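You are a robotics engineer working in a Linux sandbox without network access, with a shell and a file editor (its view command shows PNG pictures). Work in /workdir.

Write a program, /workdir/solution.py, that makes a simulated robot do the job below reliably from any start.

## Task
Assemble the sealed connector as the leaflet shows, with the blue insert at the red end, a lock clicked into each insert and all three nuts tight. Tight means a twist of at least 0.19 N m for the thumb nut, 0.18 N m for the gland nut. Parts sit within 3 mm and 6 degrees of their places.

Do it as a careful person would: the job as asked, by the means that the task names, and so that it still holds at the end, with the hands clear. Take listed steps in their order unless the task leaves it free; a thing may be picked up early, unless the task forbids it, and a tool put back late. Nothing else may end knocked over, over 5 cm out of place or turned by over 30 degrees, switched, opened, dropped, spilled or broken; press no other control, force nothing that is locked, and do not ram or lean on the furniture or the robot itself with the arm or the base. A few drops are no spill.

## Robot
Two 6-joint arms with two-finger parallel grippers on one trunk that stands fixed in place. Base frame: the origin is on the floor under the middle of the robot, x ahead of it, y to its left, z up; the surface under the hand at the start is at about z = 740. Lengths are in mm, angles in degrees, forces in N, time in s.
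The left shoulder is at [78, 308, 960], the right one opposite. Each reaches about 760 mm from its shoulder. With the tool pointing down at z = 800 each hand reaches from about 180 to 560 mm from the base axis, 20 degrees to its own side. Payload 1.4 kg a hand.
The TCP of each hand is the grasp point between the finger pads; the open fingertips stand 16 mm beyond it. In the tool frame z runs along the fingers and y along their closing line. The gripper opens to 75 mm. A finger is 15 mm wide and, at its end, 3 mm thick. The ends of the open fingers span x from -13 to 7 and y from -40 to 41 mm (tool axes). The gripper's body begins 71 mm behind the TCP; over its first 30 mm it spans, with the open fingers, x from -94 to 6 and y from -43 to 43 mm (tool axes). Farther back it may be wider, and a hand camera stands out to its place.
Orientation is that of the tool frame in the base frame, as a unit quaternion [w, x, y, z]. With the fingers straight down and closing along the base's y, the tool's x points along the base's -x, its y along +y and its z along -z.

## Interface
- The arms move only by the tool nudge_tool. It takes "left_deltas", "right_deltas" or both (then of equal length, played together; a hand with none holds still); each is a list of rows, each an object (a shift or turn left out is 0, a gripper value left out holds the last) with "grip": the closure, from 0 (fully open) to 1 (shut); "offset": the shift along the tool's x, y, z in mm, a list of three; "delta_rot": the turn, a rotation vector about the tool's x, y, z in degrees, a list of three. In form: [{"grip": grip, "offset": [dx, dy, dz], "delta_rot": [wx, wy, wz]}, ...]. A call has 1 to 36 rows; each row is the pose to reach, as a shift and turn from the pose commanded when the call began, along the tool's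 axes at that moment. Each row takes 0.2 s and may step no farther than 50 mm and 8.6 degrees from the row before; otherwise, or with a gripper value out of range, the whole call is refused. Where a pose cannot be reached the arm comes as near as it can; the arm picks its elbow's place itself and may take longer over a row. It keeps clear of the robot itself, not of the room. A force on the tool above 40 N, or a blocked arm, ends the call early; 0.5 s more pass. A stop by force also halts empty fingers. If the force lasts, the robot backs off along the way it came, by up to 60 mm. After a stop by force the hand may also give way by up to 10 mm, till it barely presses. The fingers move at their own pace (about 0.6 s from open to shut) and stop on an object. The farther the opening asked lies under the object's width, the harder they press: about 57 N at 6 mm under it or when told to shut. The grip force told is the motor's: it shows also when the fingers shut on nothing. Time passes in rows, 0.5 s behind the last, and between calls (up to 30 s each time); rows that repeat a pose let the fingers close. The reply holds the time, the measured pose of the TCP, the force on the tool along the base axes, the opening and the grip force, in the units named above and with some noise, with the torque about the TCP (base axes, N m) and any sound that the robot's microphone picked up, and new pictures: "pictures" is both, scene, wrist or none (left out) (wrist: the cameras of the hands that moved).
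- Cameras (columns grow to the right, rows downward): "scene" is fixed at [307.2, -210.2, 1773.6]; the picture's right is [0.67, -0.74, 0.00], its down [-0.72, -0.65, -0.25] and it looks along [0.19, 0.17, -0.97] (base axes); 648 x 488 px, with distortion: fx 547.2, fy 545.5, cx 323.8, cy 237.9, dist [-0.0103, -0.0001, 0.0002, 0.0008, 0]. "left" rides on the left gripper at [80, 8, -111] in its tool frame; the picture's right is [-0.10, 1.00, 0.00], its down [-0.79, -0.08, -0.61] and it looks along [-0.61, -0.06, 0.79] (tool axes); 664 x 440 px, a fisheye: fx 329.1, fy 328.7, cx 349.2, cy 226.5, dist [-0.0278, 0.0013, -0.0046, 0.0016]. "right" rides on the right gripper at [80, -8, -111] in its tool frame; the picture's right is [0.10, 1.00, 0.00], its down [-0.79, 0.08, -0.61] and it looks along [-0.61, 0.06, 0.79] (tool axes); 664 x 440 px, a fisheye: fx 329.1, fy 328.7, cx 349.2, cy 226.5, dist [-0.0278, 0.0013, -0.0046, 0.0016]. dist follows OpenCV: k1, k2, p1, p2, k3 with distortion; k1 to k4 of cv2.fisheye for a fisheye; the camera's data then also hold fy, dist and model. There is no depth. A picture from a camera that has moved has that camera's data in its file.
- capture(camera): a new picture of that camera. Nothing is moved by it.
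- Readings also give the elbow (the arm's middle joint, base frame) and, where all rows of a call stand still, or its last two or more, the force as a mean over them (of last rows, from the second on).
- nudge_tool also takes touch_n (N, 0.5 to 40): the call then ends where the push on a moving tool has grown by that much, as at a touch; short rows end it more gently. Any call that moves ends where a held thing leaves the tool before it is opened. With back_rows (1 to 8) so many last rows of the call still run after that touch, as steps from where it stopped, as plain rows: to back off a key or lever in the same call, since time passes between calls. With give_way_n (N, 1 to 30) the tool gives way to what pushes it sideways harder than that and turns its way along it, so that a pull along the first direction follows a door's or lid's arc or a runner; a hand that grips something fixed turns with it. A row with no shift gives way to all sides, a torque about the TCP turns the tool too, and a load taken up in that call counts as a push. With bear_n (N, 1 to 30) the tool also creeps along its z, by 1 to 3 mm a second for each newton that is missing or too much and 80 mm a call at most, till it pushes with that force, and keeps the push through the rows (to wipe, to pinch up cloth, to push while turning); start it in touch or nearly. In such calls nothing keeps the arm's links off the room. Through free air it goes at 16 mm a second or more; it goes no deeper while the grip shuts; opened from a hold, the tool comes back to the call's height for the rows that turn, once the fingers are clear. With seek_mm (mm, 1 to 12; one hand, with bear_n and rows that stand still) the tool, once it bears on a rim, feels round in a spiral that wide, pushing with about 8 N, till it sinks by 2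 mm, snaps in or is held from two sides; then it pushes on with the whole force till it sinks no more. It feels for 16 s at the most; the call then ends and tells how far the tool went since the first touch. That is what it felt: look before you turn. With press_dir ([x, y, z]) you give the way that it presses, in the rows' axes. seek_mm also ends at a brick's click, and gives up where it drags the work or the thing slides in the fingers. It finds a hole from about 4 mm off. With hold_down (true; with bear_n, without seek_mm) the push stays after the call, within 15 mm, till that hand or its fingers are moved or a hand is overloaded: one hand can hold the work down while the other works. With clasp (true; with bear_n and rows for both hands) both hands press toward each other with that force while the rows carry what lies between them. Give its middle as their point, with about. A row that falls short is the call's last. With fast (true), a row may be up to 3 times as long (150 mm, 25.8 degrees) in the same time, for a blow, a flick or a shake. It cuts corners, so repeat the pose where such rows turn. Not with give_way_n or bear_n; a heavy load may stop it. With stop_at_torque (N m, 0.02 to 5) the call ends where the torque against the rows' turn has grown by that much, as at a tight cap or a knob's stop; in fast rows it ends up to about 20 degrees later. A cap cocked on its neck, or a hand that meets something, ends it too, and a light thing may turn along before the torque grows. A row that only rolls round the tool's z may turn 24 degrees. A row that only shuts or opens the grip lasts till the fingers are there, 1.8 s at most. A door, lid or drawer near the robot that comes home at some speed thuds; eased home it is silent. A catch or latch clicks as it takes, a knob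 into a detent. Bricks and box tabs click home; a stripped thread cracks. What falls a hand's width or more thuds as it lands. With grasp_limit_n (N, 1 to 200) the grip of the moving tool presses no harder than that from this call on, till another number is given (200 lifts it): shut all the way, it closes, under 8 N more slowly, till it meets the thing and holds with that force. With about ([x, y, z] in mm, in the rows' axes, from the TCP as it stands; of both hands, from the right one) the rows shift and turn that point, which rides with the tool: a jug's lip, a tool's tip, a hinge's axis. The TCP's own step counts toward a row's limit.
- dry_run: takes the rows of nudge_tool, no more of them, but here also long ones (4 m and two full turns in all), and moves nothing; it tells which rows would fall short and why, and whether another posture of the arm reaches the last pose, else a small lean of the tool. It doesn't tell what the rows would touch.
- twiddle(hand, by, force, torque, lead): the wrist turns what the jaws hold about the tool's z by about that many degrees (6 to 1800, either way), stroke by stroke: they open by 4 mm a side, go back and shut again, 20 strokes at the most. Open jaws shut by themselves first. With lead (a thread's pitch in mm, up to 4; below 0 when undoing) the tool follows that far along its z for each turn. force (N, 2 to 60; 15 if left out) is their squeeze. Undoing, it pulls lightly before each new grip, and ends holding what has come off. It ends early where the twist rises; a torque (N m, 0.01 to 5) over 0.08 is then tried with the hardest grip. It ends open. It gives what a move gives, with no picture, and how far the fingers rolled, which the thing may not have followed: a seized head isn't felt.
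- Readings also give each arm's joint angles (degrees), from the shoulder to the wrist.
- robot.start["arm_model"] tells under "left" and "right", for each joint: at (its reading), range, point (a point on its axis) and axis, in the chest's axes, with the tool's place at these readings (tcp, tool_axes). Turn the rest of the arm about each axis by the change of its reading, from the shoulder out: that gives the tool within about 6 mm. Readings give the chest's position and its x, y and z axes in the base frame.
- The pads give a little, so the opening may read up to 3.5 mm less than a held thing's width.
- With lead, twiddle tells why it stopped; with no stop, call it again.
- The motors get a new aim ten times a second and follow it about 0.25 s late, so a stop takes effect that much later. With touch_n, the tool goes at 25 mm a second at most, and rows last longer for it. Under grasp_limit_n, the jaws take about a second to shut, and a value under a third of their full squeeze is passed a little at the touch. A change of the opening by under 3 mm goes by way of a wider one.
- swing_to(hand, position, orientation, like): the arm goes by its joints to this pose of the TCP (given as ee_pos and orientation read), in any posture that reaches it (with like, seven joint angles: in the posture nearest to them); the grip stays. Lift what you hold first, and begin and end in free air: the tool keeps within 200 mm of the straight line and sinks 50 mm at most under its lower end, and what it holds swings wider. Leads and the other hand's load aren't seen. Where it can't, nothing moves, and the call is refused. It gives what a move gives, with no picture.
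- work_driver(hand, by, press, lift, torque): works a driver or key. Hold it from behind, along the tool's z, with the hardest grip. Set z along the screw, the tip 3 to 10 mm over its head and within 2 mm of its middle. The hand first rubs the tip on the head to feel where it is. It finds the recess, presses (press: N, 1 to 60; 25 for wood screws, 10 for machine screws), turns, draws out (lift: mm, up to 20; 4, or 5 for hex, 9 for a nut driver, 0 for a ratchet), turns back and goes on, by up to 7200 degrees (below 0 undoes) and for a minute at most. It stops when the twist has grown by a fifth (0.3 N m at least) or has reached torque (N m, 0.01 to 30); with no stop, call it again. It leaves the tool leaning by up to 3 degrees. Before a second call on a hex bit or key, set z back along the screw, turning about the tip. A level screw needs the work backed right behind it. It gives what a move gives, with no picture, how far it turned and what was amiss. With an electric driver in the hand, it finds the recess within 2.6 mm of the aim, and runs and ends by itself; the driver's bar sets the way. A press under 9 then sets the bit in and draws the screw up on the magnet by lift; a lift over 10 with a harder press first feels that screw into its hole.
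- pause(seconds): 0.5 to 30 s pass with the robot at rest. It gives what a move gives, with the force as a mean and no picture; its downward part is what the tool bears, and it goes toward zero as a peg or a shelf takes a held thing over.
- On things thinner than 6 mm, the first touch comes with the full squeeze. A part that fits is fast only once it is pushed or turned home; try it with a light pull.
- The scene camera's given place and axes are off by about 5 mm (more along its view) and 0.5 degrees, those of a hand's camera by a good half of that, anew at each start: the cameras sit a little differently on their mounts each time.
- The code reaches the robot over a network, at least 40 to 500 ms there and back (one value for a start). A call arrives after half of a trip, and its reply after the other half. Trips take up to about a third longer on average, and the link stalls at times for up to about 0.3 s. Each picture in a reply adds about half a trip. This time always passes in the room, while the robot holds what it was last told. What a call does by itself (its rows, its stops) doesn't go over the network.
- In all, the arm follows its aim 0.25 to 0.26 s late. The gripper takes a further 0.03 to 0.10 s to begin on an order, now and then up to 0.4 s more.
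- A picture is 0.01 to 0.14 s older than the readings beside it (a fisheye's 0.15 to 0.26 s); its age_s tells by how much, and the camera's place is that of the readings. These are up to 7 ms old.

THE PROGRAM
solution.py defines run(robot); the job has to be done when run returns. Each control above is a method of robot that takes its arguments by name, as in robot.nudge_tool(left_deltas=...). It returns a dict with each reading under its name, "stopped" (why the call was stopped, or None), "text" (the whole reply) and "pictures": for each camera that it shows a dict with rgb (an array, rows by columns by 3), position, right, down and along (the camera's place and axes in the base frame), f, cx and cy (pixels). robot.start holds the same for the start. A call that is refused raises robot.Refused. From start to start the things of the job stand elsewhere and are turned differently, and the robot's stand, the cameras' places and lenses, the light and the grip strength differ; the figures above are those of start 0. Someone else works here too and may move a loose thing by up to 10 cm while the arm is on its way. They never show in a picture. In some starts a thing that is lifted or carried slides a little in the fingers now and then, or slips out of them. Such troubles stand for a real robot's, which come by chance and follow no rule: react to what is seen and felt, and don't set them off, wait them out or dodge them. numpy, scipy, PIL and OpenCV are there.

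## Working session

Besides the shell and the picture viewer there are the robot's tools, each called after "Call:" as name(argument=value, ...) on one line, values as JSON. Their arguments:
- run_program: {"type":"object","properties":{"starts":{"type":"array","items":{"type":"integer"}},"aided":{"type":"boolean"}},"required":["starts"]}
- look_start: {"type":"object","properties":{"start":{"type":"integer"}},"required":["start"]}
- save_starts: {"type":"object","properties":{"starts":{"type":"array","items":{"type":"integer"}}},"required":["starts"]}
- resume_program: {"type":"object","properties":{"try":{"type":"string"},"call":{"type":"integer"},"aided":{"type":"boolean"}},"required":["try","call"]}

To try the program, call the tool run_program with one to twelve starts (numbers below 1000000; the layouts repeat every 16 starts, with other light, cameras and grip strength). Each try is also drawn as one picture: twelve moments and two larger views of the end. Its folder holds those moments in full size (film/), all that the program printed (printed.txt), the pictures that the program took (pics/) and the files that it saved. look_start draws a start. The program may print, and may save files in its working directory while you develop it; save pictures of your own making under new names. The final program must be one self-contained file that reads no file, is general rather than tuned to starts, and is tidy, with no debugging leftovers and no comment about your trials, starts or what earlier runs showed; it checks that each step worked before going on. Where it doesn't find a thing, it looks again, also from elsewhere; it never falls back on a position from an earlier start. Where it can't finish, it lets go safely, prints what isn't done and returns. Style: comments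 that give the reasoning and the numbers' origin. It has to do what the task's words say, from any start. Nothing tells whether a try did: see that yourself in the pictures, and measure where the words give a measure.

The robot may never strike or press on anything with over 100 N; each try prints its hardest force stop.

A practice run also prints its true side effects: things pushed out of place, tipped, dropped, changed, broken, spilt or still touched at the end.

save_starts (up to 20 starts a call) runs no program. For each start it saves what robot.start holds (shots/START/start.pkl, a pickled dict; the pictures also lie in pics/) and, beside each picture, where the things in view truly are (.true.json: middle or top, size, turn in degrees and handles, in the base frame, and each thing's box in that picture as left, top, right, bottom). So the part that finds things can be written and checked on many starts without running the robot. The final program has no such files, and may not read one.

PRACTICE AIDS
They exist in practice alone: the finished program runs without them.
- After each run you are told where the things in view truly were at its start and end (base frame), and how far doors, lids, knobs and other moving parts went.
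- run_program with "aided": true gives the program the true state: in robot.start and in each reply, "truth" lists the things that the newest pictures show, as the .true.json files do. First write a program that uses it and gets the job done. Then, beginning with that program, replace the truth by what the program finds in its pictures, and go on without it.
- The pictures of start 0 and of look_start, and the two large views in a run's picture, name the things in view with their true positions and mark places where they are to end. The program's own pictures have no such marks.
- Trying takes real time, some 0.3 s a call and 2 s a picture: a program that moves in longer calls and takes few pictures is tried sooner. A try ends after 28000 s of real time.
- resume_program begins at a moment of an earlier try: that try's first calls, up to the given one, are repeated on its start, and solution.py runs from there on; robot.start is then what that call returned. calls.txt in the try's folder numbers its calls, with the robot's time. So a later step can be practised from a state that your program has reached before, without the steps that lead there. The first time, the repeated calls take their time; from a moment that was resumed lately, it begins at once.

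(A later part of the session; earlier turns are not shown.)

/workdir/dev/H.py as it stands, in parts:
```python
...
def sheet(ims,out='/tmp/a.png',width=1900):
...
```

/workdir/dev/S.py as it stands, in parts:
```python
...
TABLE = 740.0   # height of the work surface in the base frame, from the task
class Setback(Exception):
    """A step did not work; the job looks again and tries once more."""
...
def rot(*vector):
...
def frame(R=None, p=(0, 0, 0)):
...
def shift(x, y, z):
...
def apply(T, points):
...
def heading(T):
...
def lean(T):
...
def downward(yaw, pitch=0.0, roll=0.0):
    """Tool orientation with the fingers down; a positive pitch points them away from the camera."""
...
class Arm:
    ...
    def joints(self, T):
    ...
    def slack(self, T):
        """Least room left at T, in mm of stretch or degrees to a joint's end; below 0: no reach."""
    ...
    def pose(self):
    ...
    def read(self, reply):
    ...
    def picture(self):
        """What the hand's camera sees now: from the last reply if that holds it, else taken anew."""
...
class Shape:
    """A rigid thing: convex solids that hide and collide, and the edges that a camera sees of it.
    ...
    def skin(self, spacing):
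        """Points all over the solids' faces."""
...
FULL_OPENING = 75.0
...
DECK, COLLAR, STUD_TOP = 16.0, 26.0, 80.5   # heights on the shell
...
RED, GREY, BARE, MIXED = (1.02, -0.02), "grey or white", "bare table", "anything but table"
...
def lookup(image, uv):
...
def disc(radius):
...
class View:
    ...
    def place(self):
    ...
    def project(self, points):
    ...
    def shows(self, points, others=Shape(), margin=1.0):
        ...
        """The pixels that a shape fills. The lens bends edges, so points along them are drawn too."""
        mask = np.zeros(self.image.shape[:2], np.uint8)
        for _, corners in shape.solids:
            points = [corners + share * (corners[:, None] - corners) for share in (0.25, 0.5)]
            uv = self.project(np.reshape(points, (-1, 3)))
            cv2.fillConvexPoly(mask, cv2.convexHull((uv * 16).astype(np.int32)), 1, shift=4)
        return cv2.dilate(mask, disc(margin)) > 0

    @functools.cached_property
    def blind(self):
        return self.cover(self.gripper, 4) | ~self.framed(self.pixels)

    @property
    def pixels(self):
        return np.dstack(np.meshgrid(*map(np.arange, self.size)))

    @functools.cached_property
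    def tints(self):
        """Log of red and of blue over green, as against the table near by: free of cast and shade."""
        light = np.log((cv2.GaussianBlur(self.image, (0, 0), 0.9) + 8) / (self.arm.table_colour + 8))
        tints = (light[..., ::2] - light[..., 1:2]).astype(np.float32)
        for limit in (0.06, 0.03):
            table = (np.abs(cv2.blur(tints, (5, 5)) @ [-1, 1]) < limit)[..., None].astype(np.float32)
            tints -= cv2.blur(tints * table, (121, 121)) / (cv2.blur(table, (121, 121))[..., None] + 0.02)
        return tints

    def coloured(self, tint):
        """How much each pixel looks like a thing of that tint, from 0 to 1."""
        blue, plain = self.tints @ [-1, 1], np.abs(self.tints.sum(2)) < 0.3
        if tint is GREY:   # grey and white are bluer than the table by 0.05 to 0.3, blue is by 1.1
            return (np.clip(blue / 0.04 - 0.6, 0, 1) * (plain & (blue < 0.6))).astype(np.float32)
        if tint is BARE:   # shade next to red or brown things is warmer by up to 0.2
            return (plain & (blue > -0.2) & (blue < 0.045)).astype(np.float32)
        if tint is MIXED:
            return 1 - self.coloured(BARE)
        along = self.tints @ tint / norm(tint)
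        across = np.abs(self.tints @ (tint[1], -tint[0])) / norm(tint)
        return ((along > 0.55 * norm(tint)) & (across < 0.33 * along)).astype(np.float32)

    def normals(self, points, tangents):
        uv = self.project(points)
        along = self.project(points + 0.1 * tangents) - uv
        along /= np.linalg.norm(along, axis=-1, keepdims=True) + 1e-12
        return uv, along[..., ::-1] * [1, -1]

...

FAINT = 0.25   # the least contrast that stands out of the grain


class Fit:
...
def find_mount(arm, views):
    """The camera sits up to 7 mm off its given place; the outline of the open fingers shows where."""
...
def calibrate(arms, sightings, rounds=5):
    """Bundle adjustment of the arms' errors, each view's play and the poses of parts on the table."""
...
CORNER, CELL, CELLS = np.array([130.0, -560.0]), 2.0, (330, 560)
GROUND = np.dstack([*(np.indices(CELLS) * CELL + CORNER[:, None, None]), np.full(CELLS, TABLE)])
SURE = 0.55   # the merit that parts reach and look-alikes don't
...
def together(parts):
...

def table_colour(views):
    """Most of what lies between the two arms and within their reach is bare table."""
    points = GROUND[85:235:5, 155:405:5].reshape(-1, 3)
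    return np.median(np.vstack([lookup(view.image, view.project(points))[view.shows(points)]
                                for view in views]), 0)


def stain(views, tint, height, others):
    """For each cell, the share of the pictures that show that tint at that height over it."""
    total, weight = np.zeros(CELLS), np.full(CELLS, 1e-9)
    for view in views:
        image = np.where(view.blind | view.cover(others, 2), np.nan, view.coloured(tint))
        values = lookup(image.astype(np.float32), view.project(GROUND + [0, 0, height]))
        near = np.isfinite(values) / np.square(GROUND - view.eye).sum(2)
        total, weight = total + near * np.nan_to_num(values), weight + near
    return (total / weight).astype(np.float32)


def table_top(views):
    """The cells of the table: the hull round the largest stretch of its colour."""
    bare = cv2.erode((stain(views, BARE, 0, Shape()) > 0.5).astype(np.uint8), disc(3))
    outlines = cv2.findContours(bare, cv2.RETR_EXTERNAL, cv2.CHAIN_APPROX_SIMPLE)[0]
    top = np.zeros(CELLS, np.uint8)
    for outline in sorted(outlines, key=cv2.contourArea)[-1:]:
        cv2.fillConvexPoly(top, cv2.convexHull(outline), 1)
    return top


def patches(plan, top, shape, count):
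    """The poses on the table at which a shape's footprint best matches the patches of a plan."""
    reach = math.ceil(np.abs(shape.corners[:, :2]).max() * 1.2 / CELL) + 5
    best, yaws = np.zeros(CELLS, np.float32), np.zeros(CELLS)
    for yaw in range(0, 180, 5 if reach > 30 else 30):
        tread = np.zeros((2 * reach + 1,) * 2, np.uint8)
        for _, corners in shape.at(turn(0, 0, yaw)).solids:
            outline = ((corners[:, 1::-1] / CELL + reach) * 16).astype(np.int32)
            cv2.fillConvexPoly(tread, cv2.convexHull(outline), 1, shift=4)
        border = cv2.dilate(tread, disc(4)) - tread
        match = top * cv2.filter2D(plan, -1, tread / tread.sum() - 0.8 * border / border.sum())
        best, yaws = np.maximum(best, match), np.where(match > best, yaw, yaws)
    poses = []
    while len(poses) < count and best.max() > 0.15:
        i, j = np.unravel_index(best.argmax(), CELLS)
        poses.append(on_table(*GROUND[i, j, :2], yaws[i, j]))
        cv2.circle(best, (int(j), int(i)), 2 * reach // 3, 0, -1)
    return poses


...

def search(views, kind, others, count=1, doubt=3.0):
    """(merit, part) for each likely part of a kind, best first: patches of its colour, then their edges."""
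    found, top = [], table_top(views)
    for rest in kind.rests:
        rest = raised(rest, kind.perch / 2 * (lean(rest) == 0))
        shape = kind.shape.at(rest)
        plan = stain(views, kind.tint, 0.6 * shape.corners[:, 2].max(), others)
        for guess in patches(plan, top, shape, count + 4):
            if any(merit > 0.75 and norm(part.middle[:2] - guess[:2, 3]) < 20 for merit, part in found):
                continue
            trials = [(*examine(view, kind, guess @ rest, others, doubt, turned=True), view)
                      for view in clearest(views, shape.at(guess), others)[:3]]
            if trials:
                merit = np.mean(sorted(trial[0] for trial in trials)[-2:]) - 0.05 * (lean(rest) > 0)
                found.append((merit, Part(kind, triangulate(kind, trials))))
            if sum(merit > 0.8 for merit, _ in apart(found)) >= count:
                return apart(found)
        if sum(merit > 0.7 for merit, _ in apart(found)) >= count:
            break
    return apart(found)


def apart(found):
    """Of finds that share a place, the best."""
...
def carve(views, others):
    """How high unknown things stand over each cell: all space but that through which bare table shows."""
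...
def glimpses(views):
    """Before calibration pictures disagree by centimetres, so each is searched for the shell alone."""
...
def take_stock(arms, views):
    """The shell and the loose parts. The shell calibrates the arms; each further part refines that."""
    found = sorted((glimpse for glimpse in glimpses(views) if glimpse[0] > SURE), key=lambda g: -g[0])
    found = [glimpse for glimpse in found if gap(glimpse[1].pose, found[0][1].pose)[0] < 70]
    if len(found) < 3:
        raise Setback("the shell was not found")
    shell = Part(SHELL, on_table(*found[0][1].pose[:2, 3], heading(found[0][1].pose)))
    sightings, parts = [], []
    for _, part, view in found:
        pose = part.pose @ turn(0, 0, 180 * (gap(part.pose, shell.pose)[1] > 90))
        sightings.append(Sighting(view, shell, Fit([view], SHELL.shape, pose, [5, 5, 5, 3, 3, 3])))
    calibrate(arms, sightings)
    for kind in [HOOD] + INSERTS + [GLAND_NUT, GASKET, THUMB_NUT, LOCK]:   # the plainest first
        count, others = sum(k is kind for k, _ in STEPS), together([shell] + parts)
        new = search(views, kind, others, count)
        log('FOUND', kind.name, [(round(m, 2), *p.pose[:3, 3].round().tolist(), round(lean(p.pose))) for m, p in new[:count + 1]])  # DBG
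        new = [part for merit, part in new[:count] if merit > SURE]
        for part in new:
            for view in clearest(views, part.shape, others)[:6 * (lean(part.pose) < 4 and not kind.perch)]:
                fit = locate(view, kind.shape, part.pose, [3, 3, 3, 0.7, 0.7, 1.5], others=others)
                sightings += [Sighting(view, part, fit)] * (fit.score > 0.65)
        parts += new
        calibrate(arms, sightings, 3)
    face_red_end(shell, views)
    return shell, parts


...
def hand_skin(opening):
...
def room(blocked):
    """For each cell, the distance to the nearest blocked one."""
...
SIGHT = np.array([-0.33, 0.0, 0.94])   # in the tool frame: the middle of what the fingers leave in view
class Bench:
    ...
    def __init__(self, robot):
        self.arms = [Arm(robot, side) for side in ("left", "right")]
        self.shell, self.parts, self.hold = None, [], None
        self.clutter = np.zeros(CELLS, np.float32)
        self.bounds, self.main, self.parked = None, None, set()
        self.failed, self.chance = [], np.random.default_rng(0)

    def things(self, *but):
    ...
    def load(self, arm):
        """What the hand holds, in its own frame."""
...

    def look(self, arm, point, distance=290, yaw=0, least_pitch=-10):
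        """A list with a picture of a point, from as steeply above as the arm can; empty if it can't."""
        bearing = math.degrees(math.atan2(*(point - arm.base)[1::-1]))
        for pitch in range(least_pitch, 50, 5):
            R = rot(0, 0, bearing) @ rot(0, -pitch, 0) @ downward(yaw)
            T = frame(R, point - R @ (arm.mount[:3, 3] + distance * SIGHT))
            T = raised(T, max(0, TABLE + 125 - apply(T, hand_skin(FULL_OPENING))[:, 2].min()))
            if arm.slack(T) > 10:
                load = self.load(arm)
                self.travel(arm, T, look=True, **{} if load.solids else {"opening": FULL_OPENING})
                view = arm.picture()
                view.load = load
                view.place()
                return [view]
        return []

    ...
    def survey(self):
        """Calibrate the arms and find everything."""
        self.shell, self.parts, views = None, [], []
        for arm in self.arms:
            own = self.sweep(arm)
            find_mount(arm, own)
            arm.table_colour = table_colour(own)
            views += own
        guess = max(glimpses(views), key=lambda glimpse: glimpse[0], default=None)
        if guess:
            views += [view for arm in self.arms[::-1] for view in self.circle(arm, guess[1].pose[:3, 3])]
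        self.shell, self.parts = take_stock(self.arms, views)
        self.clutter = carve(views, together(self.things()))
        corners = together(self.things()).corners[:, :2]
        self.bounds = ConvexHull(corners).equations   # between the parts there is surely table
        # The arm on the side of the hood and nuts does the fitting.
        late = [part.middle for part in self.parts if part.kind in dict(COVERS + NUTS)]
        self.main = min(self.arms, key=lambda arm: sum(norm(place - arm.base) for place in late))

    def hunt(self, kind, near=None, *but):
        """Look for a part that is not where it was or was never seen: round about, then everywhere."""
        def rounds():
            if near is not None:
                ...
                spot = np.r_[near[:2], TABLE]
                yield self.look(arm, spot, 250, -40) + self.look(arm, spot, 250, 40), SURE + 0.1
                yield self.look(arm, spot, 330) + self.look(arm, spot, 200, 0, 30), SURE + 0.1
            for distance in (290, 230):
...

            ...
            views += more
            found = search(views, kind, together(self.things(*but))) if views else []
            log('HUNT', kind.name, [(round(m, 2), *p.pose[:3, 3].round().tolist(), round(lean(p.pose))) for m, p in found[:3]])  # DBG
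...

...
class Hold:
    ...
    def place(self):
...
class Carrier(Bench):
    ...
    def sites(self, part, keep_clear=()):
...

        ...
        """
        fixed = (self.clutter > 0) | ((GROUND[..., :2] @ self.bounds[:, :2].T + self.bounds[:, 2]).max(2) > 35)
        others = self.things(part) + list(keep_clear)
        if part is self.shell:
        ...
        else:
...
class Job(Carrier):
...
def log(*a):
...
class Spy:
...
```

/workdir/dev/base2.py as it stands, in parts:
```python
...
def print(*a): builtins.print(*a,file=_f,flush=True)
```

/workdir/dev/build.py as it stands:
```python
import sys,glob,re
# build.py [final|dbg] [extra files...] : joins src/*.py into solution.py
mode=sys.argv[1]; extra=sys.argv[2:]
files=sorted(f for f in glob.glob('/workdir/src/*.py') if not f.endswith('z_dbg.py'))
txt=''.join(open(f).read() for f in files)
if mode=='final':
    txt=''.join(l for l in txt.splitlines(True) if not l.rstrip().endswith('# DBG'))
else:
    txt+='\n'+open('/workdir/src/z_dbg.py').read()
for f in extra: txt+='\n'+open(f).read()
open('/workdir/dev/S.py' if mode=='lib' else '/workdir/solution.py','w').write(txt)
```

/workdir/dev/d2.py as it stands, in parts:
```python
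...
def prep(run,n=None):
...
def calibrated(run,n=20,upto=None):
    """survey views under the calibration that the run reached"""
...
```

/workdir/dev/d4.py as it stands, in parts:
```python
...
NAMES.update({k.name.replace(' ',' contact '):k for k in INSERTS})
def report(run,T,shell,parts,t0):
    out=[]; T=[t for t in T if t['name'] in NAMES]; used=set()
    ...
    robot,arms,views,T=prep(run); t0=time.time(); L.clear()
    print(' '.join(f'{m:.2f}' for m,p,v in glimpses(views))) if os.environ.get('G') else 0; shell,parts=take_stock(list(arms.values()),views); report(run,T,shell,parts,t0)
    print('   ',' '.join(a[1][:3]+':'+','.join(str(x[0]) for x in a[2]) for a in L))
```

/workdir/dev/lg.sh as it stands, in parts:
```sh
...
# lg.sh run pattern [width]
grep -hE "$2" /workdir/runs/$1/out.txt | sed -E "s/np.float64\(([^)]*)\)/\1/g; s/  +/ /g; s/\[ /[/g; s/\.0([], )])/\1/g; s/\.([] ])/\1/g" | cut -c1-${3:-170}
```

View /tmp/a.png

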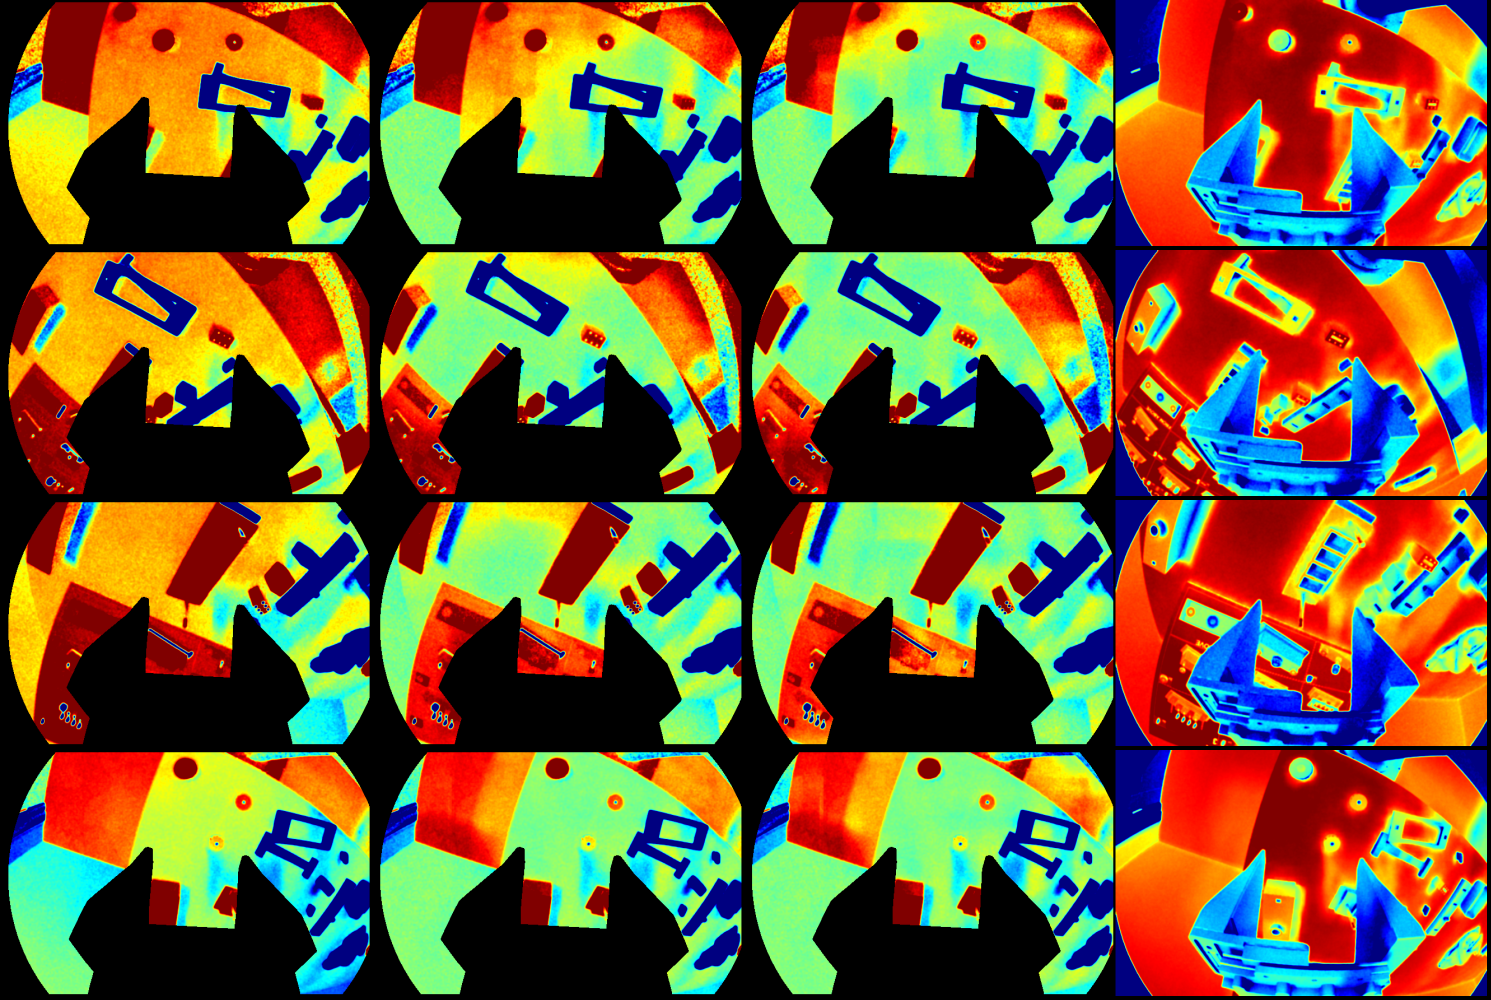

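```bash
cd /workdir; export OMP_NUM_THREADS=1; cat > /tmp/ed.py <<'E'
import sys
def sub(f,a,b,n=1):
    p=f'/workdir/src/{f}.py'; t=open(p).read()
    assert t.count(a)==n,(f,a[:60],t.count(a)); open(p,'w').write(t.replace(a,b))
def between(f,a,b,new):
    p=f'/workdir/src/{f}.py'; t=open(p).read()
    assert t.count(a)==1,(f,a,t.count(a)); i=t.index(a); j=t.index(b,i+1) if b else len(t); open(p,'w').write(t[:i]+new+t[j:])
E
cp /tmp/ed.py dev/ed.py; cd dev; python - <<'E'
from ed import *
between('e_view','    @functools.cached_property\n    def tints','        along = self.tints @ tint','''    @functools.cached_property
    def light(self):
        """Log of each colour's brightness, as against the lit table."""
        return np.log((cv2.GaussianBlur(self.image, (0, 0), 0.9) + 8) / (self.arm.table_colour + 8))

    @functools.cached_property
    def tints(self):
        """Log of red and of blue over green, as against the table near by: free of cast and shade.

        Each pass takes in more of the table, whose tint drifts smoothly, but crosses no step in tint.
        """
        tints = (self.light[..., ::2] - self.light[..., 1:2]).astype(np.float32)
        plain = (self.light[..., 1] > SHADE) & (np.abs(tints.sum(2)) < 0.15) & ~self.blind
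        for limit in (0.05, 0.05, 0.04, 0.04, 0.03):
            table = np.float32(plain & (np.abs(cv2.blur(tints, (5, 5)) @ [-1, 1]) < limit))[..., None]
            share = cv2.blur(table, (121, 121))[..., None]
            tints -= cv2.blur(tints * table, (121, 121)) / (share + 0.02)
        return tints

    def coloured(self, tint):
        """How much each pixel looks like a thing of that tint, from 0 to 1."""
        blue, plain = self.tints @ [-1, 1], np.abs(self.tints.sum(2)) < 0.3
        if tint is GREY:   # grey and white are bluer than the table by 0.05 to 0.3, blue is by 1.1
            return np.float32(np.clip(blue / 0.04 - 0.6, 0, 1) * (plain & (blue < 0.6)))
        if tint is BARE:   # shade next to red or brown things is warmer by up to 0.2
            return np.float32(plain & (blue > -0.2) & (blue < 0.045) & (self.light[..., 1] > SHADE))
        if tint is MIXED:
            return 1 - self.coloured(BARE)
''')
sub('e_view','FAINT = 0.25   # the least contrast that stands out of the grain\n','FAINT = 0.25   # the least contrast that stands out of the grain\nSHADE = -1.0   # log of the brightness of the table\'s deepest shade\n')
between('g_find','def table_colour','def stain','''def table_colour(views):
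    """Most of what lies between the two arms is bare table; the brighter half of it is the lit part."""
    points = GROUND[85:235:5, 180:380:5].reshape(-1, 3)
    colours = np.vstack([lookup(view.image, view.project(points))[view.shows(points)] for view in views])
    return np.median(colours[colours[:, 1] >= np.median(colours[:, 1])], 0)


''')
between('g_find','def table_top','def patches','''def table_top(views):
    """The cells of the table, which stands square to the robot.

    Farther out the wall behind its edges has its colour; near by it is the floor, which has not.
    """
    bare = (stain(views, BARE, 0, Shape()) > 0.8) & (GROUND[..., 0] < 500)
    boxes = cv2.connectedComponentsWithStats(cv2.erode(np.uint8(bare), disc(3)))[2][1:]
    if not len(boxes):
        raise Setback("the table was not found")
    right, near, width = boxes[boxes[:, cv2.CC_STAT_AREA].argmax(), :3]
    top = np.zeros(CELLS, bool)
    top[near:, right:right + width] = True
    return top


''')
sub('g_find','''def search(views, kind, others, count=1, doubt=3.0):''','''def search(views, kind, others, top=True, count=1, doubt=3.0):''')
sub('g_find','found, top = [], table_top(views)','found = []')
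sub('g_find','''        new = search(views, kind, others, count)''','''        new = search(views, kind, others, top, count)''')
sub('g_find','''    calibrate(arms, sightings)
    for kind''','''    calibrate(arms, sightings)
    top = table_top(views)
    for kind''')
sub('g_find','return shell, parts','return shell, parts, top')
sub('g_find','"""The shell and the loose parts. The shell calibrates the arms; each further part refines that."""','"""The shell, the loose parts and the table. The shell calibrates the arms; each part refines that."""')
E
sed -i 's/shell,parts=take_stock/shell,parts,top=take_stock/' d4.py
sed -i "s/report(run,T,shell,parts,t0)\$/report(run,T,shell,parts,t0); print('    top',GROUND[top].min(0)[:2],GROUND[top].max(0)[1],end='')/" d4.py
(G=1 python d4.py 023_start2 023_start5 > /tmp/o1 2>&1 &  G=1 python d4.py 023_start4 023_start7 > /tmp/o2 2>&1; wait); cat /tmp/o1 /tmp/o2
```

```text
0.56 0.33 0.90 0.30 0.53 0.86 0.16 0.29 0.85 0.82 0.79 0.88 0.90 0.81 0.85 0.92 0.93 0.50 0.41 0.83
023_start2 1 med [164.2   3.1   5.4  45. ] bad [('shell', 13.0, 0.0, 1.0, 0.0), ('white insert', 315.0, 6.0, 10.0, 90.0)] miss [('blue contact insert', [501.0, 39.0, 758.0]), ('green contact insert', [550.0, 41.0, 758.0]), ('yellow contact insert', [447.0, 49.0, 758.0]), ('gasket', [366.0, -119.0, 754.0]), ('connector hood', [542.0, -286.0, 768.0]), ('insert lock', [391.0, 107.0, 757.0]), ('insert lock', [352.0, 58.0, 750.0]), ('insert lock', [483.0, 107.0, 757.0]), ('insert lock', [605.0, 76.0, 750.0]), ('thumb nut', [293.0, -170.0, 747.0]), ('thumb nut', [292.0, -343.0, 747.0]), ('gland nut', [323.0, -269.0, 749.0])] 72
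    top [230. 154.] 558.0    hoo:0.37,0.36 blu: whi:0.63,0.52 gre: yel: gla:0.33,0.24 gas:0.21,0.17 thu:0.35,0.27,0.26 loc:
0.23 0.19 0.86 0.28 0.24 0.87 0.12 0.20 0.80 0.24 0.86 0.92 0.86 0.84 0.84 0.92 0.93 0.89 0.88 0.86
023_start5 13 med [1.2 0.2 0.3 0. ] bad [] miss [] 57
    top [ 250. -226.] 558.0    hoo:0.9 blu:0.98 whi:0.95,0.4 gre:0.95 yel:0.96 gla:0.71,0.38 gas:0.89 thu:0.89,0.89 loc:0.89,0.88,0.85,0.82
0.14 0.16 0.78 0.84 0.42 0.86 0.15 0.85 0.86 0.83 0.89 0.19 0.93 0.81 0.87 0.85 0.89 0.87 0.84 0.96
023_start4 13 med [1.2 0.3 0.1 0.2] bad [('white insert', 480.0, 8.0, 78.0, 180.0), ('gland nut', 1.0, 1.0, 0.0, 180.0), ('lock', 6.0, 3.0, 0.0, 90.0)] miss [] 66
    top [ 130. -280.] 558.0    hoo:0.91 blu:0.97 whi:0.65,0.65 gre:0.91 yel:0.96 gla:0.73,0.38 gas:0.86 thu:0.92,0.87,0.53 loc:0.89,0.83,0.76,0.7
0.19 0.21 0.94 0.39 0.60 0.93 0.14 0.89 0.88 0.86 0.89 0.91 0.91 0.89 0.88 0.88 0.91 0.91 0.92 0.91
023_start7 13 med [2.4 0.2 0.3 0.1] bad [('lock', 6.0, 6.0, 1.0, 0.0)] miss [] 57
    top [ 246. -272.] 558.0    hoo:0.95 blu:0.95 whi:0.86,0.43 gre:0.95 yel:0.99 gla:0.77,0.45 gas:0.96 thu:0.96,0.89 loc:0.94,0.91,0.87,0.78
```

```bash
cd /workdir/dev; export OMP_NUM_THREADS=1; cat > e5.py <<'E'
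from d4 import *
robot,arms,views,T=prep(sys.argv[1])
print([(t['name'],t['centre'],t['yaw']) for t in T if 'shell' in t['name']])
for m,p,v in glimpses(views): print(views.index(v),v.arm.side[0],round(m,2),p.pose[:3,3].round(),round(heading(p.pose)),round(lean(p.pose),1))
for a in arms.values(): print(a.mount[:3,3], find_mount(a,[v for v in views if v.arm is a]))
shell,parts,top=take_stock(list(arms.values()),views) if len(sys.argv)>2 else (0,0,0)
for a in arms.values(): print(a.errors.round(1))
E
python e5.py 023_start2; cat ../runs/023_start2/printed.txt | head -8; python - <<'E'
import pickle
f=open('/workdir/runs/023_start2/views.pkl','rb')
for i in range(22):
    v=pickle.load(f)
    if i>19: print(v['side'],v['errors'].round(1))
E
```

```text
[('connector shell', [533.0, -62.0, 780.0], 0.0)]
0 l 0.56 [ 750. -272.  757.] 145 1.7
1 l 0.33 [784. 128. 740.] 6 5.8
2 l 0.9 [547. -78. 753.] -178 4.8
3 l 0.3 [ 742. -290.  739.] 124 1.3
4 l 0.53 [546. -39. 760.] -179 5.4
5 l 0.86 [548. -80. 753.] -178 5.2
6 r 0.16 [ 219. -134.  743.] 92 1.9
7 r 0.29 [ 729. -227.  743.] 164 2.0
8 r 0.85 [535. -52. 743.] 2 1.4
9 r 0.82 [529. -57. 743.] 3 1.0
10 r 0.79 [532. -61. 741.] 3 1.5
11 r 0.88 [537. -59. 742.] 2 1.7
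12 r 0.9 [533. -60. 742.] 2 1.5
13 r 0.81 [537. -60. 744.] 3 1.8
14 r 0.85 [538. -62. 746.] 2 1.9
15 r 0.92 [541. -54. 745.] 3 1.8
16 l 0.93 [542. -88. 753.] 2 4.9
17 l 0.5 [547. -88. 743.] 1 1.4
18 l 0.41 [545. -88. 746.] 0 0.2
19 l 0.83 [546. -81. 751.] 2 4.2
[  82.76675122    5.55321209 -114.30183204] 0.9556984423796336
[  79.98741277   -5.33226204 -109.17738059] 0.9487057905197143
[0. 0. 0. 0. 0. 0. 0. 0. 0. 0. 0. 0. 0. 0. 0.]
[0. 0. 0. 0. 0. 0. 0. 0. 0. 0. 0. 0. 0. 0. 0.]
fit the white insert: the left arm was stopped on its way
fit the white insert: the left arm was stopped on its way
fit the white insert: the left arm was stopped on its way
fit the white insert: the left arm was stopped on its way
fit the white insert: the left arm was stopped on its way
fit the white insert: the left arm was stopped on its way
Not done: fit the white insert; fit the green insert; fit the yellow insert; fit the lock; fit the lock; fit the lock; fit the lock; fit the gasket; fit the hood; fit the thumb nut; tighten the thumb nut; fit the thumb nut; tighten the thumb nut; fit the gland nut; tighten the gland nut
right [  1.8   0.3   0.1   1.4   0.2   1.9  -1.9 -15.1   1.6  -0.9   0.3  -0.2
   0.1  -0.1   0. ]
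right [  1.8   0.3   0.1   1.4   0.2   1.9  -1.9 -15.1   1.6  -0.9   0.3  -0.2
   0.1  -0.1   0. ]
```

```bash
cd /workdir/dev; export OMP_NUM_THREADS=1; cat > e2.py <<'E'
from d2 import *
ims=[]
for run in sys.argv[1:]:
    robot,arms,views,T=calibrated(run)
    plan=stain(views,BARE,0,Shape()); g=stain(views,GREY,0,Shape())
    im=np.dstack([g*255,plan*155+100*(plan>.8),plan*155+100*(plan>.8)]).astype(np.uint8)
    im=im[::-1,::-1].copy()
    ims.append(cv2.resize(im,None,fx=1.3,fy=1.3))
sheet(ims,width=1500)
E
python e2.py 023_start7 023_start5 023_start4 023_start2
```

```text
(no output)
```

View /tmp/a.png

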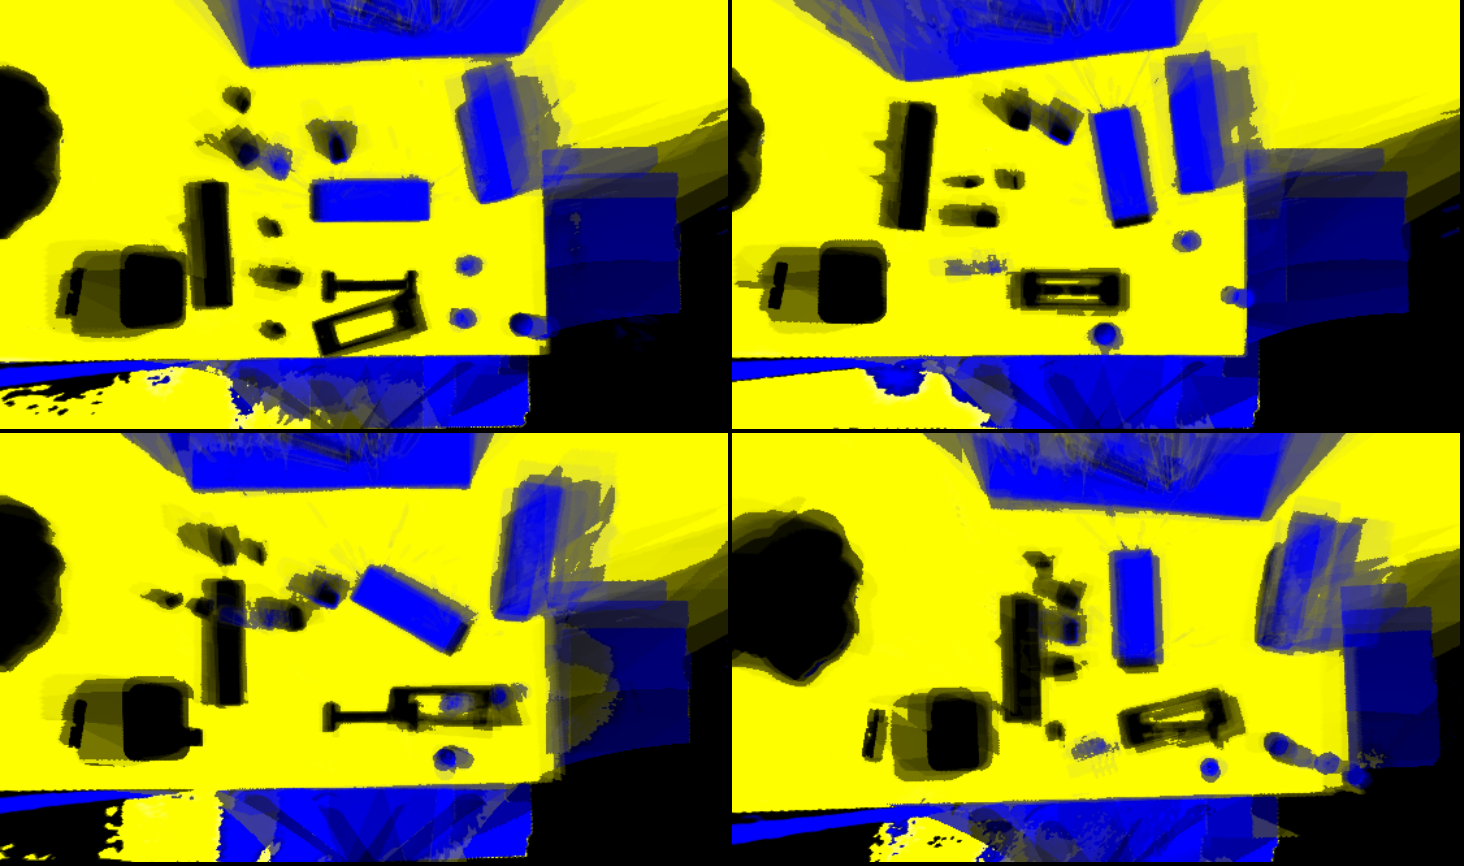

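```bash
cd /workdir/dev; export OMP_NUM_THREADS=1; python - <<'E'
from ed import *
between('g_find','def table_top','def patches','''def table_top(views):
    """The cells of the table, which stands square to the robot.

    Only near by are its edges set off against the floor; the wall farther out has its colour.
    """
    def span(shares):   # the stretch that holds most above a share of one third
        total = np.r_[0, np.cumsum(shares - 1 / 3)]
        end = np.argmax(total - np.minimum.accumulate(total))
        return slice(np.argmin(total[:end + 1]), end)

    bare, top = stain(views, BARE, 0, Shape())[:185] > 0.7, np.zeros(CELLS, bool)
    top[span(bare[:, 180:330].mean(1)).start:, span(bare[70:].mean(0))] = True
    return top


''')
between('i_look','    def look(','        # The arm on the side','''    def look(self, arm, point, distance=290, yaw=0, roll=0):
        """A list with a picture of a point, from as steeply above as the arm can; empty if it can't."""
        bearing, load = math.degrees(math.atan2(*(point - arm.base)[1::-1])), self.load(arm)
        points = np.vstack([hand_skin(FULL_OPENING), load.skin(10)])
        for pitch in range(-10, 50, 5):
            R = rot(0, 0, bearing) @ rot(0, -pitch, 0) @ rot(roll, 0, 0) @ downward(yaw)
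            sight, T = R @ SIGHT, frame(R, point - R @ (arm.mount[:3, 3] + distance * SIGHT))
            lift = max(0, TABLE + STUD_TOP + 25 - apply(T, points)[:, 2].min())
            T = shift(*sight * lift / min(sight[2], -0.3)) @ T
            if arm.slack(T) > 10:
                self.travel(arm, T, look=True, **{} if load.solids else {"opening": FULL_OPENING})
                view = arm.picture()
                view.load = load
                view.place()
                return [view]
        return []

    def sweep(self, arm, distance=290):
        """Pictures of the arm's half of the table, never twice from quite the same places."""
        spots = np.array([(320, 230), (310, 60), (440, 50), (440, 230), (560, 220), (560, 60)])
        return [view for x, y in spots + self.chance.uniform(-15, 15, spots.shape)
                for view in self.look(arm, np.array([x, -y * arm.sign, TABLE]), distance)]

    def circle(self, arm, point):
        """Pictures of a point in postures that differ enough to tell the arm's errors apart."""
        return [view for yaw, roll in ((-75, 0), (0, 22), (0, -22), (75, 0))
                for view in self.look(arm, point, 240, yaw, roll)]

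    def survey(self):
        """Calibrate the arms and find everything."""
        self.shell, self.parts, views = None, [], []
        for arm in self.arms:
            own = self.sweep(arm)
            find_mount(arm, own)
            arm.table_colour = table_colour(own)
            views += own
        guess = max(glimpses(views), key=lambda glimpse: glimpse[0], default=None)
        if guess:
            views += [view for arm in self.arms[::-1] for view in self.circle(arm, guess[1].middle)]
        self.shell, self.parts, self.top = take_stock(self.arms, views)
        self.clutter = carve(views, together(self.things()))
''')
sub('i_look','self.bounds, self.main','self.top, self.main')
sub('i_look','self.look(arm, spot, 200, 0, 30), SURE','self.look(arm, spot, 220, 0, 25), SURE')
sub('i_look','search(views, kind, together(self.things(*but)))','search(views, kind, together(self.things(*but)), self.top)')
between('j_carry','        fixed = (self.clutter','        others = self.things(part)','''        fixed = (self.clutter > 0) | (room(~self.top) < 12)
''')
sub('i_look','guess[1].middle)]','guess[1].pose[:3, 3])]')
E
cat > x_survey.py <<'E'
def run(robot):
    robot = Spy(robot); j = Job(robot)
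    vs = []
    for arm in j.arms:
        own = j.sweep(arm); find_mount(arm, own); arm.table_colour = table_colour(own); vs += own
    guess = max(glimpses(vs), key=lambda glimpse: glimpse[0])
    log('GUESS', guess[0], guess[1].pose[:3, 3].round())
    for arm in j.arms[::-1]: j.circle(arm, guess[1].pose[:3, 3])
E
python - <<'E'
from d4 import *
robot,arms,views,T=prep('023_start2')
class Dry(Job):
    def travel(s,arm,T,**k): s.T=T; print(arm.side[0],T[:3,3].round(),'lean',round(180-lean(T)),'q',arm.joints(T)[0].round(),'eye',apply(T,arm.mount[:3,3]).round()); raise Setback
j=Dry(robot)
for a in j.arms[::-1]:
  L=[(np.array([x,-y*a.sign,740.]),290,0,0) for x,y in[(320, 230), (310, 60), (440, 50), (440, 230), (560, 220), (560, 60)]][:6*(a.sign>0)]+[(np.array([555,-60,740.]),240,y,r) for y,r in((-75, 0), (0, 22), (0, -22), (75, 0))]
  for l in L:
    try: print(j.look(a,*l))
    except Setback: pass
E
python build.py dbg x_survey.py
```

```text
r [ 329. -220.  902.] lean 10 q [16. 23. 97. 70. 90.  1.] eye [ 275. -242. 1025.]
r [303. -56. 903.] lean 5 q [45. 32. 82. 71. 90.  1.] eye [ 258. -110. 1020.]
r [410. -61. 900.] lean 5 q [34. 42. 65. 68. 90.  1.] eye [ 341. -115. 1003.]
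r [ 436. -223.  903.] lean 5 q [11. 42. 66. 77. 90.  1.] eye [ 370. -243. 1020.]
r [ 515. -220.  896.] lean 10 q [10. 46. 58. 66. 90.  1.] eye [ 420. -242.  992.]
r [504. -78. 892.] lean 15 q [27. 51. 51. 63. 90.  1.] eye [ 413. -131.  979.]
r [537. -61. 868.] lean 10 q [22. 62. 37. 71. 89. 71.] eye [463. -14. 973.]
r [ 531. -127.  876.] lean 26 q [ 13.  61.  38.  71.  65. -13.] eye [ 461. -216.  952.]
r [463. -28. 876.] lean 29 q [ 42.  49.  60.  57. 117.  16.] eye [348. -45. 948.]
r [528. -77. 868.] lean 10 q [ 30.  55.  49.  66.  91. -71.] eye [ 533. -162.  975.]
l [511. -18. 874.] lean 20 q [ 40.  53.  55.  53.  91. -71.] eye [517.  76. 975.]
l [443. -69. 875.] lean 33 q [ 51.  58.  45.  58. 118.  15.] eye [327. -27. 938.]
l [521.  33. 875.] lean 33 q [ 23.  57.  47.  56.  63. -13.] eye [456. 141. 933.]
l [514. -43. 874.] lean 20 q [32. 59. 43. 58. 89. 72.] eye [417. -66. 970.]
```

```bash
cd /workdir; sed -n '1,/END/p' runs/023_start4/out.txt | awk -F'[][]' '$2>=322 && $2<=352' | grep -v view | sed -E "s/np.float64\(([^)]*)\)/\1/g; s/  +/ /g; s/\[ /[/g; s/\.0([], )])/\1/g; s/\.([] ])/\1/g" | cut -c1-150 | head -48; grep -E "^\[3[2-4][0-9]\] view" runs/023_start4/out.txt | tr '\n' ' '
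```

```text
[322] r 1 at [323.1 240.8 762.9] err [-0.1 1.1 -0 0.5 -0.1 0 ] F [0.1 0 0.7] w 22.7 
[323] r 2 at [323.1 240.9 762.9] err [-0 0.1 -0 0 0 -0 ] F [0 0.3 1.3] w 22.7 
[324] r 4 at [323.1 240.8 791.1] err [0.1 -0.1 -1.8 -0.2 -0.1 -0.3] F [1.5 1.7 0 ] w 22.7 
[324] HAND 0.74 44 [2.7 0.4 0.8] [-0.1 10 0.3] 22.7
[325] r 18 at [446.4 -66.3 829.1] err [1.1 -0.5 -2.4 -0.2 -0.2 0.1] F [0.6 1.4 0 ] w 22.7 
[326] r 14 at [439.7 -222.8 796 ] err [0.2 -1 0.4 -0.1 0 0 ] F [1 -0.2 -0.3] w 22.7 
[326] HAND 1 39 [0.1 -0 1.4] [0.1 3.6 -0.2] 22.7
[327] r 2 at [439 -220.8 780.9] err [-0.5 0.4 1.4 0.3 0.2 0.1] F [-0.3 -0.6 0.8] w 22.7 
[328] r 3 at [440.3 -221.4 773.2] err [0.8 -0.2 -1.2 0.1 -0.1 0.1] F [-0.5 0.7 0.7] w 22.7 
[329] r 7 at [439.5 -220.6 767 ] err [-0 0.6 1.6 0.4 -0.1 0.2] F [-0.6 0.6 4 ] w 22.7 
[329] PUT [0.8 0 -2.3 -0.1 -0.4 0.2] [-0.6 0.6 4 ]
[330] r 2 at [439.5 -220.1 767.2] err [-0 0.5 0.2 0.2 -0.2 -0.1] F [0.2 -1.7 2.9] w 22.7 
[331] r 1 at [439.7 -220.5 766.5] err [0.2 -0.4 -0.7 -0.3 -0.1 0.1] F [-0 -0.2 1.1] w 37.8 
[332] r 5 at [440.2 -219.6 809.7] err [0.5 1 -1.9 0 0.2 0 ] F [0.8 0.3 -1 ] w 37.8 
[332] CONFIRM lock 0.64 [1.1 -2 0.7 0.1 0.1 -0.8] TRUE [440, -200, 744] yaw -90 tilt 90 foot 740.0
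[332] PICK lock right cost 1.5 pitch 5 w 24 at [442 -208 741] 0 to [275 17 774] 87
[333] r 18 at [404.8 -216.6 823 ] err [-0 -0.1 -0.4 -0.2 -0.2 -0.1] F [1.1 0.5 -0.8] w 37.8 
[334] r 11 at [441.5 -207.6 816.1] err [-0.5 0.3 2.3 -0.1 -0.2 -0 ] F [0 -0.3 0.5] w 37.8 
[334] CONFIRM lock 0.46 [-3.6 3.7 -1 -0.1 0 0.2] TRUE [440, -200, 744] yaw -90 tilt 90 foot 740.0
[335] r 18 at [452.9 -198.1 881.1] err [0.5 -0.2 -2.4 -0.1 -0 0.2] F [0.7 0.5 -0.1] w 74.8 
[336] r 2 at [453 -197.7 881.4] err [0.6 0.2 -2.1 -0.1 -0 0.2] F [-1.1 -0.1 -0.7] w 74.8 
[337] r 15 at [445.2 -204.8 883.4] err [0.5 -0.9 -0.1 -0.1 0.2 -0.4] F [-0.1 -0.4 0.1] w 74.8 
[337] HUNT lock [(0.64, 438, -212, 747, 90)]
[338] r 10 at [410.3 -207.8 934.8] err [-1.3 0.3 -0.9 0.1 -0.1 0.2] F [0.3 0.1 -0.2] w 74.8 
[339] r 9 at [417.3 -206.5 883 ] err [1.4 0.6 0.6 0.1 0.3 0.2] F [0.9 0.3 -0.3] w 74.8 
[339] HUNT lock [(0.71, 437, -198, 736, 0), (0.3, 746, -18, 754, 0), (0.29, 775, -5, 743, 0)]
[339] PICK lock right cost 1.4 pitch 5 w 24 at [437 -198 736] 0 to [275 17 774] 87
[340] r 17 at [437.6 -200.5 810.8] err [0.8 -2.2 1.3 -0.1 -0.4 -0.3] F [0.7 -0.3 0.2] w 37.8 
[340] CONFIRM lock 0.6 [-0.5 -3.6 -4 0.1 0.1 -1.7] TRUE [440, -200, 744] yaw -90 tilt 90 foot 740.0
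[341] r 2 at [439.4 -198.1 784.1] err [-1.1 0.6 -0.3 -0.2 0.4 0.2] F [-0.7 -1.6 0.8] w 37.8 
[342] r 2 at [440.8 -199.5 766.4] err [0.3 -0.8 -0 0.1 -0.1 -0.3] F [-1.5 -0.8 0.2] w 37.8 
[343] r 4 at [440 -197.9 760.5] err [-0.5 0.8 0.1 -0 -0.1 -0.1] F [0.3 -0.5 0.8] w 37.8 
[344] r 1 at [440.1 -198.1 760.4] err [0.1 -0.2 -0.1 -0 0 0 ] F [-0.4 0 1 ] w 22.7 
[345] r 2 at [440.1 -198.1 760.4] err [0 0 0 0 0 0] F [-0.2 -0.2 1.2] w 22.7 
[346] r 4 at [440.1 -198 788.8] err [0.1 0.1 -1.6 0 -0 -0 ] F [0.4 -0.2 -0.3] w 22.7 
[346] HAND 0.65 60 [-0.1 -0.2 -1.8] [-0.1 -11.1 0.1] 22.7
[347] r 16 at [276.3 13.7 831.2] err [-2 -0.8 2.3 0.1 -0.4 0.2] F [-0.8 0.4 0.8] w 22.7 
[348] r 2 at [278.5 13.3 824.4] err [0.2 -1.2 -0.5 -0.1 0.4 0.2] F [-1.4 -1.1 0.8] w 22.7 
[348] HAND 0.8 83 [5.9 -2.4 0.2] [-0.7 -11.2 0 ] 22.7
[348] SHELL 0.7 815 [-1.4 -1.3 0.1 0.2 0.2 -0.1] [274 5] 87
[349] r 7 at [278.5 24.3 818 ] err [0.9 1.2 1.2 0.2 -0.2 -0.4] F [-0.1 0.3 0.2] w 22.7 
[349] HAND 0.8 69 [-1.7 0.2 -0.7] [-0.1 -8.7 0.1] 22.7
[349] SHELL 0.69 843 [0.1 1.1 -0 -0.2 -0.3 -0.1] [275 4] 87
[350] r 6 at [276.1 24.6 813 ] err [0 0.7 -1.1 -0.2 -0 -0 ] F [-0.6 -0.1 0.6] w 22.7 
[351] r 12 at [280.1 19 808.8] err [-4.5 4.1 1.4 0.7 1.3 -0.4] F [0.1 2.7 5.4] w 22.7 
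[352] r 6 at [280.3 18.9 808.7] err [-3.5 -1.2 7.1 8.6 0.3 -2 ] F [0.2 2 7.5] w 22.7 right hand out of reach, approached as far as the arm can: row 5 
[324] view 112 [326] view 113 [332] view 114 [334] view 115 [336] view 116 [337] view 117 [338] view 118 [339] view 119 [340] view 120 [346] view 121 [348] view 122 [349] view 123 
```

```bash
cd /workdir; sed -n '1,/END/p' runs/023_start4/out.txt | awk -F'[][]' '$2>=27 && $2<=47' | grep -v view | sed -E "s/np.float64\(([^)]*)\)/\1/g; s/  +/ /g; s/\[ /[/g; s/\.0([], )])/\1/g; s/\.([] ])/\1/g" | cut -c1-190 | head -48; grep -E "^\[[2-4][0-9]\] view" runs/023_start4/out.txt | tr '\n' ' '
```

```text
[27] l 18 at [295.8 420.9 982.5] err [0.9 1.6 -0.9 -0.1 0.3 0.1] F [1.3 0.2 0 ] w 75 
[28] l 3 at [270.3 431.1 984.7] err [0.3 1.1 -0.3 -0 0.5 -0 ] F [1 0.5 0.2] w 75 
[29] r 18 at [514.7 -74.8 842.8] err [3.8 -0.2 5.4 0.1 -0.4 -0.3] F [-1.7 -0.1 0.1] w 68 
[30] r 3 at [515.1 -75 812.4] err [4.3 -0.4 6.7 0.1 -0.4 -0.3] F [0.2 -0.3 0.2] w 68 
[30] CONFIRM shell 0.88 [-0.5 -0.9 -0.3 0.1 -0.2 -0.2] TRUE [512, -73, 780] yaw 60 tilt 0 foot 740.0
[31] r 2 at [510.2 -76.8 782.9] err [-1.2 -1.2 -1.4 -0 -0.2 -0.1] F [-2.4 -1.4 0.6] w 68 
[32] r 2 at [510.8 -75.3 766.4] err [-0.6 0.2 0 0.1 0 -0.1] F [-0.6 0.3 0.8] w 68 
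[33] r 4 at [510.9 -75.1 761.2] err [-0.5 0.4 0.8 0.1 0 -0.1] F [-0.2 -0.7 0.6] w 68 
[34] r 1 at [511.1 -75.2 760.6] err [0.1 -0.1 -0.5 -0.2 0.3 0.2] F [0.2 0.2 0.7] w 55.2 
[35] r 2 at [511.1 -75.2 760.6] err [0 0 0 0 0 0] F [0.9 0.6 0.6] w 55.2 
[36] r 4 at [508.6 -76.2 786 ] err [-2.4 -1 -4.6 -0.3 0.6 0.1] F [-0.5 -0.5 -4.3] w 55.2 
[36] HAND 0.76 510 [-0.6 0 -0.9] [0.2 -0.3 0 ] 55.2
[37] r 16 at [480.2 -50.2 847.7] err [190.2 -48.3 59.1 0.6 0.2 -25.4] F [-1.9 -1.2 -0.6] w 0 stopped in row 7 (right hand): the held thing left the tool; the commanded pose is now the measur
[37] SETBACK fit the blue insert the right arm was stopped on its way
[38] r 15 at [469.8 -47.5 882.7] err [-0.3 -0.9 -1 -0.1 -0.2 0.1] F [0.4 0.3 -0.4] w 74.8 
[39] r 15 at [464.3 -54.6 883.8] err [-0.1 0.1 0.2 0.1 0 -0.6] F [0.4 0.3 -0.3] w 74.8 
[39] HUNT shell [(0.89, 510, -74, 742, 0), (0.22, 732, -137, 743, 1), (0.16, 715, 219, 743, 0)]
[39] TASK fit the blue insert 1
[39] PICK shell right cost 6 pitch 15 w 54 at [510 -74 742] 0 to [290 0 740] 90
[40] r 8 at [508.7 -75.5 809.6] err [0 0.2 2.1 -0.3 0.2 0.2] F [-0.4 -0.6 0.1] w 67.8 
[40] CONFIRM shell 0.87 [0.4 0.4 -2.2 0.1 0.1 -0 ] TRUE [510, -74, 780] yaw 60 tilt 0 foot 740.0
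[41] r 2 at [508.7 -75.6 783.9] err [0.1 -0.7 -0.4 -0 -0.3 0.1] F [0.2 -0.5 0.7] w 67.8 
[42] r 2 at [508.6 -74.1 766.1] err [-0 0.9 -0.2 -0.1 0.3 0.3] F [-2 -1.8 0.4] w 67.8 
[43] r 3 at [507.4 -75 759.9] err [-1.2 -0 -0.4 -0 0.3 -0.2] F [1 0.9 0.3] w 67.8 
[44] r 1 at [507.7 -75.1 759.2] err [0.4 -0.1 -0.7 -0 -0.3 0.1] F [-0 0.2 0.2] w 55.2 
[45] r 2 at [507.7 -75.1 759.2] err [0 0 0 0 0 0] F [-0.8 -0 0.2] w 55.2 
[46] r 4 at [506.1 -76.2 785.6] err [-1.6 -1.1 -3.6 -0.2 0.7 0.1] F [1.6 0.8 -4.3] w 55.2 
[46] HAND 0.76 503 [-0.3 -0.1 -1 ] [-0.2 0 -0.2] 55.2
[47] r 15 at [430.1 -25.6 848.4] err [140.2 -23.3 61.2 0.4 -0.2 -18.6] F [-2.5 -2.1 -0.2] w 0 stopped in row 8 (right hand): the held thing left the tool; the commanded pose is now the measu
[47] SETBACK fit the blue insert the right arm was stopped on its way
[23] view 16 [24] view 17 [25] view 18 [26] view 19 [30] view 20 [36] view 21 [38] view 22 [39] view 23 [40] view 24 [46] view 25 [48] view 26 [49] view 27 
```

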